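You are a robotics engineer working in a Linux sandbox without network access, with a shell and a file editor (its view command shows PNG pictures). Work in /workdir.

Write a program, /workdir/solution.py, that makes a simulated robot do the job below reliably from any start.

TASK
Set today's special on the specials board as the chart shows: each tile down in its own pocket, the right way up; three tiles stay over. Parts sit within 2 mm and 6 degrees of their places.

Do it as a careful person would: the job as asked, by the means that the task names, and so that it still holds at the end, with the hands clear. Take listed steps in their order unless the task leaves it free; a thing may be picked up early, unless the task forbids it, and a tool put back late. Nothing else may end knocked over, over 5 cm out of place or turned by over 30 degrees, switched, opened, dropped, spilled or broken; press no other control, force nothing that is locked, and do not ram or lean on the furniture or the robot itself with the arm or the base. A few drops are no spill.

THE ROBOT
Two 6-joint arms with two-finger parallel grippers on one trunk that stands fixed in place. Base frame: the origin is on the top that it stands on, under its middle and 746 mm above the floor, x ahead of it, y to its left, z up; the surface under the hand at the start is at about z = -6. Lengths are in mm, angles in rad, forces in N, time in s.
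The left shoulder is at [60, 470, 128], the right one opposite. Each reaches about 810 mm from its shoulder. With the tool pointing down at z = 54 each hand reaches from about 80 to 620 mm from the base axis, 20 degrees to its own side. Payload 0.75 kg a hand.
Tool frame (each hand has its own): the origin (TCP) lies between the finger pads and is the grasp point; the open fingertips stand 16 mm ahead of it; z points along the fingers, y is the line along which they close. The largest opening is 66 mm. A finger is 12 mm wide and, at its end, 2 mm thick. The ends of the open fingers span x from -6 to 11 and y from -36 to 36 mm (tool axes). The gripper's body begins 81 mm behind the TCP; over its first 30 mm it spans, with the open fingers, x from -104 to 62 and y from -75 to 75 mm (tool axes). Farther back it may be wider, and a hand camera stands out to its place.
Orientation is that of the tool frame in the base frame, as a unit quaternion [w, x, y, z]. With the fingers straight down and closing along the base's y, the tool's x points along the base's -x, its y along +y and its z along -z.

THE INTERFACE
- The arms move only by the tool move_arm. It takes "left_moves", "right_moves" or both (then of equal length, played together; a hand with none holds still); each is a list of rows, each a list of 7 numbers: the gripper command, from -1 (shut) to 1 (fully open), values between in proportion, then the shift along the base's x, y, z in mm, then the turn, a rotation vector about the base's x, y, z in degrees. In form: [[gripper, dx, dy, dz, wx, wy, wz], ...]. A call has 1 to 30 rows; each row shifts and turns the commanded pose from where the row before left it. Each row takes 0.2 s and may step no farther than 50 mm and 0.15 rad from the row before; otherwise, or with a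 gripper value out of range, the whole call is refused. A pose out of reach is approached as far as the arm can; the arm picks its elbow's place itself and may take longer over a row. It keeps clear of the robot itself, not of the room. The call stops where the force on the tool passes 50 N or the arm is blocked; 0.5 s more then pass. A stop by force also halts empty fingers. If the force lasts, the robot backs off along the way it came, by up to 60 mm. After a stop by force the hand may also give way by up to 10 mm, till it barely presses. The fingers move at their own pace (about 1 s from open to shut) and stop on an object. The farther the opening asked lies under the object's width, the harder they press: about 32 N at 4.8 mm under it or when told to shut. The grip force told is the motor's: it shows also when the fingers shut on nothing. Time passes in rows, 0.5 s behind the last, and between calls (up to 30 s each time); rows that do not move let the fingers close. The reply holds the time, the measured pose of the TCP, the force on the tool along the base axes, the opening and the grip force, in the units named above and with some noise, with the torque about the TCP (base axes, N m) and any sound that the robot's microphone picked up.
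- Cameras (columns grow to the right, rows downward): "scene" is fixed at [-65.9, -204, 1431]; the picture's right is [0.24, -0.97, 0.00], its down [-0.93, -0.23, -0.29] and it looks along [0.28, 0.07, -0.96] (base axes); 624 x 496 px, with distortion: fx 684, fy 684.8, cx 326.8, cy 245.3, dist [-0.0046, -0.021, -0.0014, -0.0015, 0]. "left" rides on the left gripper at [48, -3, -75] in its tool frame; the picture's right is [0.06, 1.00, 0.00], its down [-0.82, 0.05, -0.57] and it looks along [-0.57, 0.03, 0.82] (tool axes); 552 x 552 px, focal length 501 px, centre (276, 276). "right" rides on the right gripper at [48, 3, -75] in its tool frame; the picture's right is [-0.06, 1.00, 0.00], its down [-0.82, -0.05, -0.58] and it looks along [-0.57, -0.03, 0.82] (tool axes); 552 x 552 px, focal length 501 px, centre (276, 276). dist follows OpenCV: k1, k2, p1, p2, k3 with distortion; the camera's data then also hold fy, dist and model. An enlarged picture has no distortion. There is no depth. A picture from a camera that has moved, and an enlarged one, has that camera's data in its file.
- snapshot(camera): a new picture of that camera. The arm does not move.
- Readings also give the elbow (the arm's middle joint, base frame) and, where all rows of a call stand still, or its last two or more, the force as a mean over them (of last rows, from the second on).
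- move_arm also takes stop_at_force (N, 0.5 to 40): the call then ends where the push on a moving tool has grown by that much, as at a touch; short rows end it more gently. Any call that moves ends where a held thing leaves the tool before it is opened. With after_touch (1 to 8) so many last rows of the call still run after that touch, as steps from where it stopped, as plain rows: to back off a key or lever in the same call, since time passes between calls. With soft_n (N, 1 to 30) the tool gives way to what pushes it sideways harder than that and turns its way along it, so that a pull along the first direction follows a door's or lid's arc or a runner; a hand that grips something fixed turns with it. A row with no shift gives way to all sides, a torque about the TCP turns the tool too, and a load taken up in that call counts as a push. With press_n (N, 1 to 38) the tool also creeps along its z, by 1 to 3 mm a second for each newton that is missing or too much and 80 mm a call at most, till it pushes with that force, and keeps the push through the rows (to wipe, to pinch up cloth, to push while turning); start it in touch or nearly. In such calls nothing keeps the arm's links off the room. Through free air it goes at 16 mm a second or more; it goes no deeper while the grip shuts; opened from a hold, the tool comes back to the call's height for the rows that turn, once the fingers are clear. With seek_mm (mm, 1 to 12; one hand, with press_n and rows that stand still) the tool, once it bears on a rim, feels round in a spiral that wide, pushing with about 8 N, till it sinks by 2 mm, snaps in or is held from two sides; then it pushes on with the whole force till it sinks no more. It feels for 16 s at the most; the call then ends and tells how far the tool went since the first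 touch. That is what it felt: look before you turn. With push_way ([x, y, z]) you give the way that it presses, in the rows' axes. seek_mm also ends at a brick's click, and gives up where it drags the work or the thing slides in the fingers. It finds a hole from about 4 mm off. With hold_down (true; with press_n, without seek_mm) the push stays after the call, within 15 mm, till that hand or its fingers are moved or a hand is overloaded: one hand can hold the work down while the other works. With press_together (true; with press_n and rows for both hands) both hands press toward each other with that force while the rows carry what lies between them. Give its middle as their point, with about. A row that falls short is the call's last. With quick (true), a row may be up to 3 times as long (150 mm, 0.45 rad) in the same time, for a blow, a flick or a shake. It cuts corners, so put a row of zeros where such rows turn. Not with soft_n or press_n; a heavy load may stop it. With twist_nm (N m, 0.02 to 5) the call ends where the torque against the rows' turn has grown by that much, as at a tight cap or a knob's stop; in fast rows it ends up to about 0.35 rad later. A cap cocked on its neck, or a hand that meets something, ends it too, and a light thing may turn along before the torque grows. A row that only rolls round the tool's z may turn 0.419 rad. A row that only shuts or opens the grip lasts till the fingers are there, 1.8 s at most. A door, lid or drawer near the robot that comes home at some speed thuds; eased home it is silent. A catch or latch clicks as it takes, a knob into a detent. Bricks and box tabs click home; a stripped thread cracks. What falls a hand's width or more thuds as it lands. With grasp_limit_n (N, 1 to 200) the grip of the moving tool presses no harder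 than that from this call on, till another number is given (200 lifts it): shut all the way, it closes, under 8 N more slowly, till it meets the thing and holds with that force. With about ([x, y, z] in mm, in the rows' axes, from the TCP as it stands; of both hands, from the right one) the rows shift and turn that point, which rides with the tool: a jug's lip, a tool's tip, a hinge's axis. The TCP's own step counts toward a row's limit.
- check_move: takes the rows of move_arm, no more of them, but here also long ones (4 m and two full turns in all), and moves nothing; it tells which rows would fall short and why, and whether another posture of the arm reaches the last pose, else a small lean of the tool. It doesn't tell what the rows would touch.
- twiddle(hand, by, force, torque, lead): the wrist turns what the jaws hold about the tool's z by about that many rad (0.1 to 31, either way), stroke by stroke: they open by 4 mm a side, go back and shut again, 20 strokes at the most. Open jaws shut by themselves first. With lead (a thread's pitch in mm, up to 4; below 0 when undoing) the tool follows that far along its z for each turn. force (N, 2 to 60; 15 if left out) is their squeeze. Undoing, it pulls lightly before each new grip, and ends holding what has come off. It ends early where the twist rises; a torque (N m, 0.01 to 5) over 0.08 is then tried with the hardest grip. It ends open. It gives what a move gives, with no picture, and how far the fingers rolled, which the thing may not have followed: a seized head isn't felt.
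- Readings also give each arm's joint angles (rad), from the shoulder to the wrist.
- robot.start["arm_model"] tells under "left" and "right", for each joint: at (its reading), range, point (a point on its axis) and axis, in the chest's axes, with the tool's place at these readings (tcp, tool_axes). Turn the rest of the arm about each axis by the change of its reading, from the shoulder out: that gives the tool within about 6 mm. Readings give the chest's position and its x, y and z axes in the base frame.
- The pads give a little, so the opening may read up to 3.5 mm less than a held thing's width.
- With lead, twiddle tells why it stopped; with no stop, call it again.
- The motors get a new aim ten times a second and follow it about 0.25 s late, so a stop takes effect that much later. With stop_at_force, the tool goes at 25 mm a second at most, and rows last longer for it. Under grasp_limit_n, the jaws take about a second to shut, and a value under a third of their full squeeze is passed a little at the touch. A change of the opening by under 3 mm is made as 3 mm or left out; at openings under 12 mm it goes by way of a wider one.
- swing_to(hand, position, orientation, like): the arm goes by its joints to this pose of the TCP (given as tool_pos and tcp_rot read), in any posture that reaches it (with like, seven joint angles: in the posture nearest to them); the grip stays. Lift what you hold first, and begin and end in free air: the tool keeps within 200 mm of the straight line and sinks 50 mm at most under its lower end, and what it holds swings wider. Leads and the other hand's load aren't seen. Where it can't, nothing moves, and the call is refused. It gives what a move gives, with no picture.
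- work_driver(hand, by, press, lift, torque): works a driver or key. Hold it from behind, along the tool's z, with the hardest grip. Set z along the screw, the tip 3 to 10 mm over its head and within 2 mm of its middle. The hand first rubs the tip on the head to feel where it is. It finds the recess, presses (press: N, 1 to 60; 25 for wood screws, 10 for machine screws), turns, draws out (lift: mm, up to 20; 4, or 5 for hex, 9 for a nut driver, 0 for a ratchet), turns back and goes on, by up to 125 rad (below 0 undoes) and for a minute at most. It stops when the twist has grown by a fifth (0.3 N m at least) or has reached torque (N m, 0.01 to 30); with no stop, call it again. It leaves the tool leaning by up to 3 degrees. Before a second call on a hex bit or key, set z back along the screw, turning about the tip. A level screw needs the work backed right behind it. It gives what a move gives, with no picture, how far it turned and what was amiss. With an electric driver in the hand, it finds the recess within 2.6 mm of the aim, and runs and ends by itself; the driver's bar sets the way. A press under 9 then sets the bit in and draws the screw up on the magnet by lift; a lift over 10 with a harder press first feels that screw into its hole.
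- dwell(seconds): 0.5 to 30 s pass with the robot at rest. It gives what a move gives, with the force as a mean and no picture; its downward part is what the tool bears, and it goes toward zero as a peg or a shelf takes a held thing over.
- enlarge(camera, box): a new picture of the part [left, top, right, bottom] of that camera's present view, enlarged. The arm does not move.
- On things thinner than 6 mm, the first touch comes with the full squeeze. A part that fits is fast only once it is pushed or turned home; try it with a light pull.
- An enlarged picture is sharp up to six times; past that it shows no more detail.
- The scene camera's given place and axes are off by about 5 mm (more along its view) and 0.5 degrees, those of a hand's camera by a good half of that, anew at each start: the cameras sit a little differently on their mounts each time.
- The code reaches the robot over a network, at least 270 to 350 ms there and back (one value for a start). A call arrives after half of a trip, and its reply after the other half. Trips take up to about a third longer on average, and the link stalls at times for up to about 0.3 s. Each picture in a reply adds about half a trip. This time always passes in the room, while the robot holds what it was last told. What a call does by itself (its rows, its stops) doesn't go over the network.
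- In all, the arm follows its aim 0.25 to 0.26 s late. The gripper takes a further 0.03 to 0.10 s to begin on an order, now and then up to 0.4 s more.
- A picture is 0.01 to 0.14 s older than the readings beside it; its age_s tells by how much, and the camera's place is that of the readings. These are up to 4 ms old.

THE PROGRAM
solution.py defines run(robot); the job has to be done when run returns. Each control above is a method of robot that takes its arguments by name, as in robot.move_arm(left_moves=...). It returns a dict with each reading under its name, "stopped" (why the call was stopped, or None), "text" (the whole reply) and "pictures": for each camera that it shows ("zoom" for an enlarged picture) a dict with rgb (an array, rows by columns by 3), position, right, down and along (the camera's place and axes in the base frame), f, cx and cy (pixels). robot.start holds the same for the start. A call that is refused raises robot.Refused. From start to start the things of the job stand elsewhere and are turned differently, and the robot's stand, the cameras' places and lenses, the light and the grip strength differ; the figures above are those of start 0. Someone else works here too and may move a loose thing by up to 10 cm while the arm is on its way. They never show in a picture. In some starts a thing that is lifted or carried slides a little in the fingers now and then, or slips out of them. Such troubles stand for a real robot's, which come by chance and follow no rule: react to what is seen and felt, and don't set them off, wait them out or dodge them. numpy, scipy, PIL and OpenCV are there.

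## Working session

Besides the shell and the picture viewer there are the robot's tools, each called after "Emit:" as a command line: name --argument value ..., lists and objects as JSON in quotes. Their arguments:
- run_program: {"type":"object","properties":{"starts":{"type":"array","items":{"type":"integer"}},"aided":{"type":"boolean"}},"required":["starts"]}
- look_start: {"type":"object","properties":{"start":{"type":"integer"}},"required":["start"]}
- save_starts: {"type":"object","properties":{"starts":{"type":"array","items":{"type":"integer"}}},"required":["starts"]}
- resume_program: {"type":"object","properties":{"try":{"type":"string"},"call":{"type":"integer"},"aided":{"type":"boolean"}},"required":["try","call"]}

Start 0 reads:
clock: 0.0
left_tool_pos: [348.3, 55.1, 228.0]
left_tcp_rot: [-0.007, 0.003, 1.0, 0.011]
left_contact_force: [-0.8, 1.5, 0.2]
left_torque: [-0.04, -0.01, 0.01]
left_finger_gap: 66.0
left_grip_force: 0.1
left_joint angles: [0.963, 0.632, 0.0, 0.625, 0.0, 1.911, 0.956]
left_elbow: [188.1, 284.9, 335.1]
right_tool_pos: [276.8, -220.7, 296.6]
right_tcp_rot: [-0.008, -0.002, 1.0, -0.009]
right_contact_force: [0.0, 0.2, -0.3]
right_torque: [0.03, -0.01, 0.0]
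right_finger_gap: 66.0
right_grip_force: 0.1
right_joint angles: [0.855, -0.058, 0.0, 1.408, 0.0, 1.813, 0.852]
right_elbow: [88.1, -438.1, 430.8]
chest position: [-0.1, 0.1, 128.1]
chest axes: [[1.0, 0.0, 0.0], [0.0, 1.0, 0.0], [0.0, 0.0, 1.0]]
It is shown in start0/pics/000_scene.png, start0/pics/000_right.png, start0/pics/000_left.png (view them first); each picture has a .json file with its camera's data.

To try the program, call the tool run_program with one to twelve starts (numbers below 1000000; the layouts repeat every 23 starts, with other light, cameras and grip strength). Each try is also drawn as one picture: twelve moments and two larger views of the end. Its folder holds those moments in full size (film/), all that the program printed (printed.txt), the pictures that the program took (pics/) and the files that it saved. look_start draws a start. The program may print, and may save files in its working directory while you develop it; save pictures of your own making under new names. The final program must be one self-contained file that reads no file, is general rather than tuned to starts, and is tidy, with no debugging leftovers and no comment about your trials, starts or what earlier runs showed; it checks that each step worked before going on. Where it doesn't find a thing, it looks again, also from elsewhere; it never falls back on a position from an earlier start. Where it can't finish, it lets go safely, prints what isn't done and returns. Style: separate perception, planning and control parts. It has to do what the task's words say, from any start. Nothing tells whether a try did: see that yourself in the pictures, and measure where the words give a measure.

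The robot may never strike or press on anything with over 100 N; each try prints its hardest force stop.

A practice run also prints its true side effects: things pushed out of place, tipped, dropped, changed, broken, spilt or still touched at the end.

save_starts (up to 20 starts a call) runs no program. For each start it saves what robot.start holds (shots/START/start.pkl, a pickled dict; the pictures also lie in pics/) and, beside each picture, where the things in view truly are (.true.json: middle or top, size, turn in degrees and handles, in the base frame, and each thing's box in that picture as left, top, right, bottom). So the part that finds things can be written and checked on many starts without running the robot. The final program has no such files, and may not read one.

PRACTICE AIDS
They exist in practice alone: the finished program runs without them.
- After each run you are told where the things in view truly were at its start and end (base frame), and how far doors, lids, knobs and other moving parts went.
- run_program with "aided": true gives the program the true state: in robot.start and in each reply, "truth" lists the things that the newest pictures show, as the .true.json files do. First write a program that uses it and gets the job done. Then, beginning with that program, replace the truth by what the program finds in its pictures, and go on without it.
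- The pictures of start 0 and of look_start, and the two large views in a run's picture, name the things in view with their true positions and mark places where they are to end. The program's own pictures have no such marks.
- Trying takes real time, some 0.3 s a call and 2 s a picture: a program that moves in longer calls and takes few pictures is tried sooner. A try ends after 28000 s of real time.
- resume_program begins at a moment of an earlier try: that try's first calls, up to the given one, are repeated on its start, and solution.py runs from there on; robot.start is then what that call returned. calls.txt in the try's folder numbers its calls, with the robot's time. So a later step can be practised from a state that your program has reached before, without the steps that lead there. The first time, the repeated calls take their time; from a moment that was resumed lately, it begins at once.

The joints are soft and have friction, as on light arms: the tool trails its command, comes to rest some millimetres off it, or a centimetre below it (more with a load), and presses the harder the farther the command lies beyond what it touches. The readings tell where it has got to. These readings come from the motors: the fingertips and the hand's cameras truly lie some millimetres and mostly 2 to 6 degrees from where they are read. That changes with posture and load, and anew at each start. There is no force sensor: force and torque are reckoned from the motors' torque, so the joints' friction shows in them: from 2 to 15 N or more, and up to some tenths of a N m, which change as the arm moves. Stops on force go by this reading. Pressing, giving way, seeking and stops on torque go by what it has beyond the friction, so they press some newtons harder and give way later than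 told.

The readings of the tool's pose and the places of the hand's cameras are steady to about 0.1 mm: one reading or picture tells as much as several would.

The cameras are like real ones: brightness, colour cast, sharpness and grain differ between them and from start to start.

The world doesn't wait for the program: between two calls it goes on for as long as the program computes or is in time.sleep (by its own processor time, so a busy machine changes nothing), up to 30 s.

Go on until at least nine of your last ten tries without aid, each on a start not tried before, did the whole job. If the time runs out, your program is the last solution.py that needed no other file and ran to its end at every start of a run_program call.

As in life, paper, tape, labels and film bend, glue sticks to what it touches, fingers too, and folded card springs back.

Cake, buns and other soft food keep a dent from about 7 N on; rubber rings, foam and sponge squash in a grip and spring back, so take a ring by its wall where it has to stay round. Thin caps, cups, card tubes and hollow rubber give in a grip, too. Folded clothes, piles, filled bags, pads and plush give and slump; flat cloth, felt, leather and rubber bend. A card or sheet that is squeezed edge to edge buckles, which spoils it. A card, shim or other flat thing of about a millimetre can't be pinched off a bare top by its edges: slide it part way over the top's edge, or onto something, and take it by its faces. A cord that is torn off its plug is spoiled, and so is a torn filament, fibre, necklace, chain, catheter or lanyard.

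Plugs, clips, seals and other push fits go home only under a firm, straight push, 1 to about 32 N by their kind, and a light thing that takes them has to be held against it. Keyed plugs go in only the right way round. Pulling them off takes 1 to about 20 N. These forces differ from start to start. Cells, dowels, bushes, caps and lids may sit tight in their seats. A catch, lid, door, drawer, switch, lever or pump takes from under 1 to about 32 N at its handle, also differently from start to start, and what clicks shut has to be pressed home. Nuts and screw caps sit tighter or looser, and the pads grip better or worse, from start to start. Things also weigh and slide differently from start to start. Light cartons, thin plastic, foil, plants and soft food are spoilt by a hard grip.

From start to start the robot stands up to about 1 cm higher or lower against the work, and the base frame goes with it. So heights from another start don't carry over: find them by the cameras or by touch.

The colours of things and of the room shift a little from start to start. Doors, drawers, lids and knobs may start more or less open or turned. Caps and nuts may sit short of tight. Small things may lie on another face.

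```bash
cd /workdir; ls -laR . | head -50; for f in start0/pics/*.json; do echo $f; cat $f; echo; done; nproc; python3 -c "import cv2, scipy, numpy, PIL; print(cv2.__version__, scipy.__version__, numpy.__version__, PIL.__version__)"; python3 --version
```

```text
.:
total 16
drwxr-xr-x  4 agent agent 4096 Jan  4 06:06 .
drwxr-xr-x 22 root  root  4096 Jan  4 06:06 ..
drwxr-xr-x  2 agent agent 4096 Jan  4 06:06 pics
drwxr-xr-x  3 agent agent 4096 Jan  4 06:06 start0

./pics:
total 8
drwxr-xr-x 2 agent agent 4096 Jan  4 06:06 .
drwxr-xr-x 4 agent agent 4096 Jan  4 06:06 ..

./start0:
total 12
drwxr-xr-x 3 agent agent 4096 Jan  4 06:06 .
drwxr-xr-x 4 agent agent 4096 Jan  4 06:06 ..
drwxr-xr-x 2 agent agent 4096 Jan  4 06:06 pics

./start0/pics:
total 1324
drwxr-xr-x 2 agent agent   4096 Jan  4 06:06 .
drwxr-xr-x 3 agent agent   4096 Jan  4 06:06 ..
-rw-r--r-- 1 agent agent    194 Jan  1  1970 000_left.json
-rw-r--r-- 1 agent agent 458424 Jan  1  1970 000_left.png
-rw-r--r-- 1 agent agent    197 Jan  1  1970 000_right.json
-rw-r--r-- 1 agent agent 448434 Jan  1  1970 000_right.png
-rw-r--r-- 1 agent agent    276 Jan  1  1970 000_scene.json
-rw-r--r-- 1 agent agent 424449 Jan  1  1970 000_scene.png
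start0/pics/000_left.json
{"position": [300.8, 51.4, 304.0], "right": [-0.0509, 0.9985, 0.0217], "down": [0.8245, 0.0296, 0.5652], "along": [0.5637, 0.0467, -0.8246], "f": 500.8, "cx": 276.0, "cy": 276.0, "age_s": 0.037}
start0/pics/000_right.json
{"position": [229.5, -215.9, 372.6], "right": [0.0586, 0.9981, -0.018], "down": [0.8245, -0.0383, 0.5646], "along": [0.5629, -0.0479, -0.8252], "f": 500.8, "cx": 276.0, "cy": 276.0, "age_s": 0.038}
start0/pics/000_scene.json
{"position": [-65.9, -204.0, 1431.0], "right": [0.2359, -0.9718, 0.0], "down": [-0.9293, -0.2256, -0.2923], "along": [0.2841, 0.069, -0.9563], "f": 684.0, "cx": 326.8, "cy": 245.3, "fy": 684.8, "dist": [-0.0046, -0.021, -0.0014, -0.0015, 0], "model": "radial", "age_s": 0.046}
2
4.12.0 1.16.1 2.3.5 12.3.0
Python 3.13.15
```

View /workdir/start0/pics/000_scene.png

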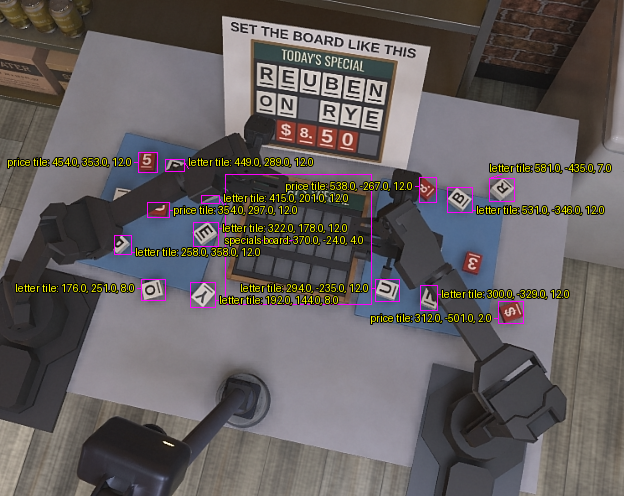

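View /workdir/start0/pics/000_right.png

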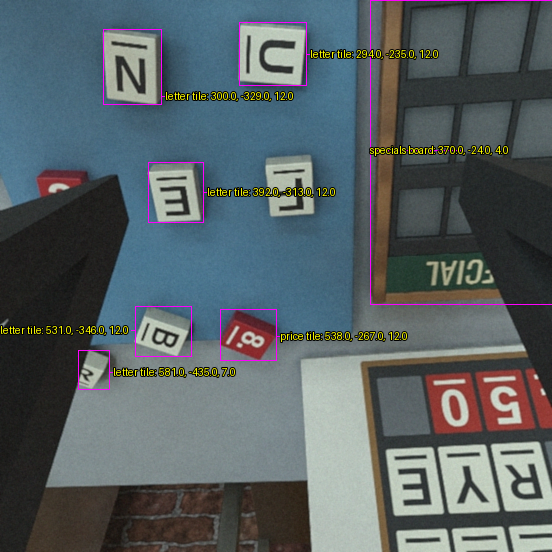

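View /workdir/start0/pics/000_left.png

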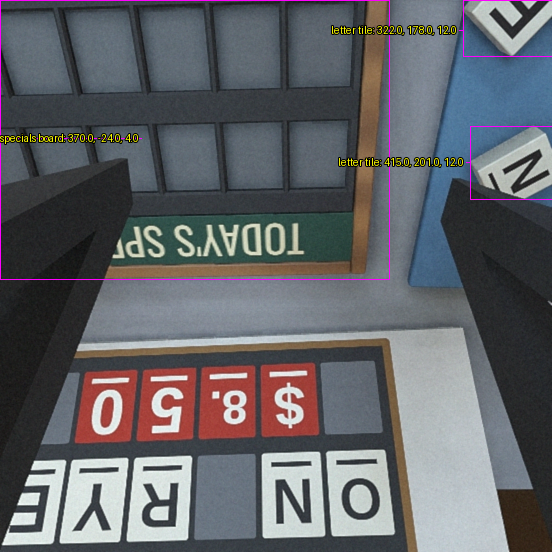

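Emit:
save_starts --starts '[0,1,2,3,4,5,6,7,8,9,10,11,12,13,14,15,16,17,18,19]'

```text
shots/0: start.pkl, pics/000_scene.true.json, pics/000_right.true.json, pics/000_left.true.json
shots/1: start.pkl, pics/000_scene.true.json, pics/000_right.true.json, pics/000_left.true.json
shots/2: start.pkl, pics/000_scene.true.json, pics/000_right.true.json, pics/000_left.true.json
shots/3: start.pkl, pics/000_scene.true.json, pics/000_right.true.json, pics/000_left.true.json
shots/4: start.pkl, pics/000_scene.true.json, pics/000_right.true.json, pics/000_left.true.json
shots/5: start.pkl, pics/000_scene.true.json, pics/000_right.true.json, pics/000_left.true.json
shots/6: start.pkl, pics/000_scene.true.json, pics/000_right.true.json, pics/000_left.true.json
shots/7: start.pkl, pics/000_scene.true.json, pics/000_right.true.json, pics/000_left.true.json
shots/8: start.pkl, pics/000_scene.true.json, pics/000_right.true.json, pics/000_left.true.json
shots/9: start.pkl, pics/000_scene.true.json, pics/000_right.true.json, pics/000_left.true.json
shots/10: start.pkl, pics/000_scene.true.json, pics/000_right.true.json, pics/000_left.true.json
shots/11: start.pkl, pics/000_scene.true.json, pics/000_right.true.json, pics/000_left.true.json
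shots/12: start.pkl, pics/000_scene.true.json, pics/000_right.true.json, pics/000_left.true.json
shots/13: start.pkl, pics/000_scene.true.json, pics/000_right.true.json, pics/000_left.true.json
shots/14: start.pkl, pics/000_scene.true.json, pics/000_right.true.json, pics/000_left.true.json
shots/15: start.pkl, pics/000_scene.true.json, pics/000_right.true.json, pics/000_left.true.json
shots/16: start.pkl, pics/000_scene.true.json, pics/000_right.true.json, pics/000_left.true.json
shots/17: start.pkl, pics/000_scene.true.json, pics/000_right.true.json, pics/000_left.true.json
shots/18: start.pkl, pics/000_scene.true.json, pics/000_right.true.json, pics/000_left.true.json
shots/19: start.pkl, pics/000_scene.true.json, pics/000_right.true.json, pics/000_left.true.json
```

Emit:
look_start --start 1

```text
clock: 0.0
left_tool_pos: [329.8, 125.1, 203.8]
left_tcp_rot: [-0.008, 0.004, 1.0, 0.009]
left_contact_force: [0.6, -0.3, 0.1]
left_torque: [-0.01, 0.02, 0.02]
left_finger_gap: 66.0
left_grip_force: 0.1
left_joint angles: [0.906, 0.288, 0.0, 1.267, 0.002, 1.609, 0.899]
left_elbow: [148.0, 357.9, 398.8]
right_tool_pos: [349.2, -228.8, 246.9]
right_tcp_rot: [-0.007, -0.002, 1.0, -0.006]
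right_contact_force: [-0.5, 0.0, 0.3]
right_torque: [-0.02, 0.02, -0.04]
right_finger_gap: 66.0
right_grip_force: 0.1
right_joint angles: [0.696, 0.073, 0.0, 1.417, 0.0, 1.67, 0.689]
right_elbow: [122.0, -418.1, 423.1]
chest position: [0.1, 0.1, 128.2]
chest axes: [[1.0, -0.0003, 0.0], [0.0003, 1.0, 0.0], [0.0, 0.0, 1.0]]
pictures: runs/002_start1/pics/000_scene.png, runs/002_start1/pics/000_right.png, runs/002_start1/pics/000_left.png
```

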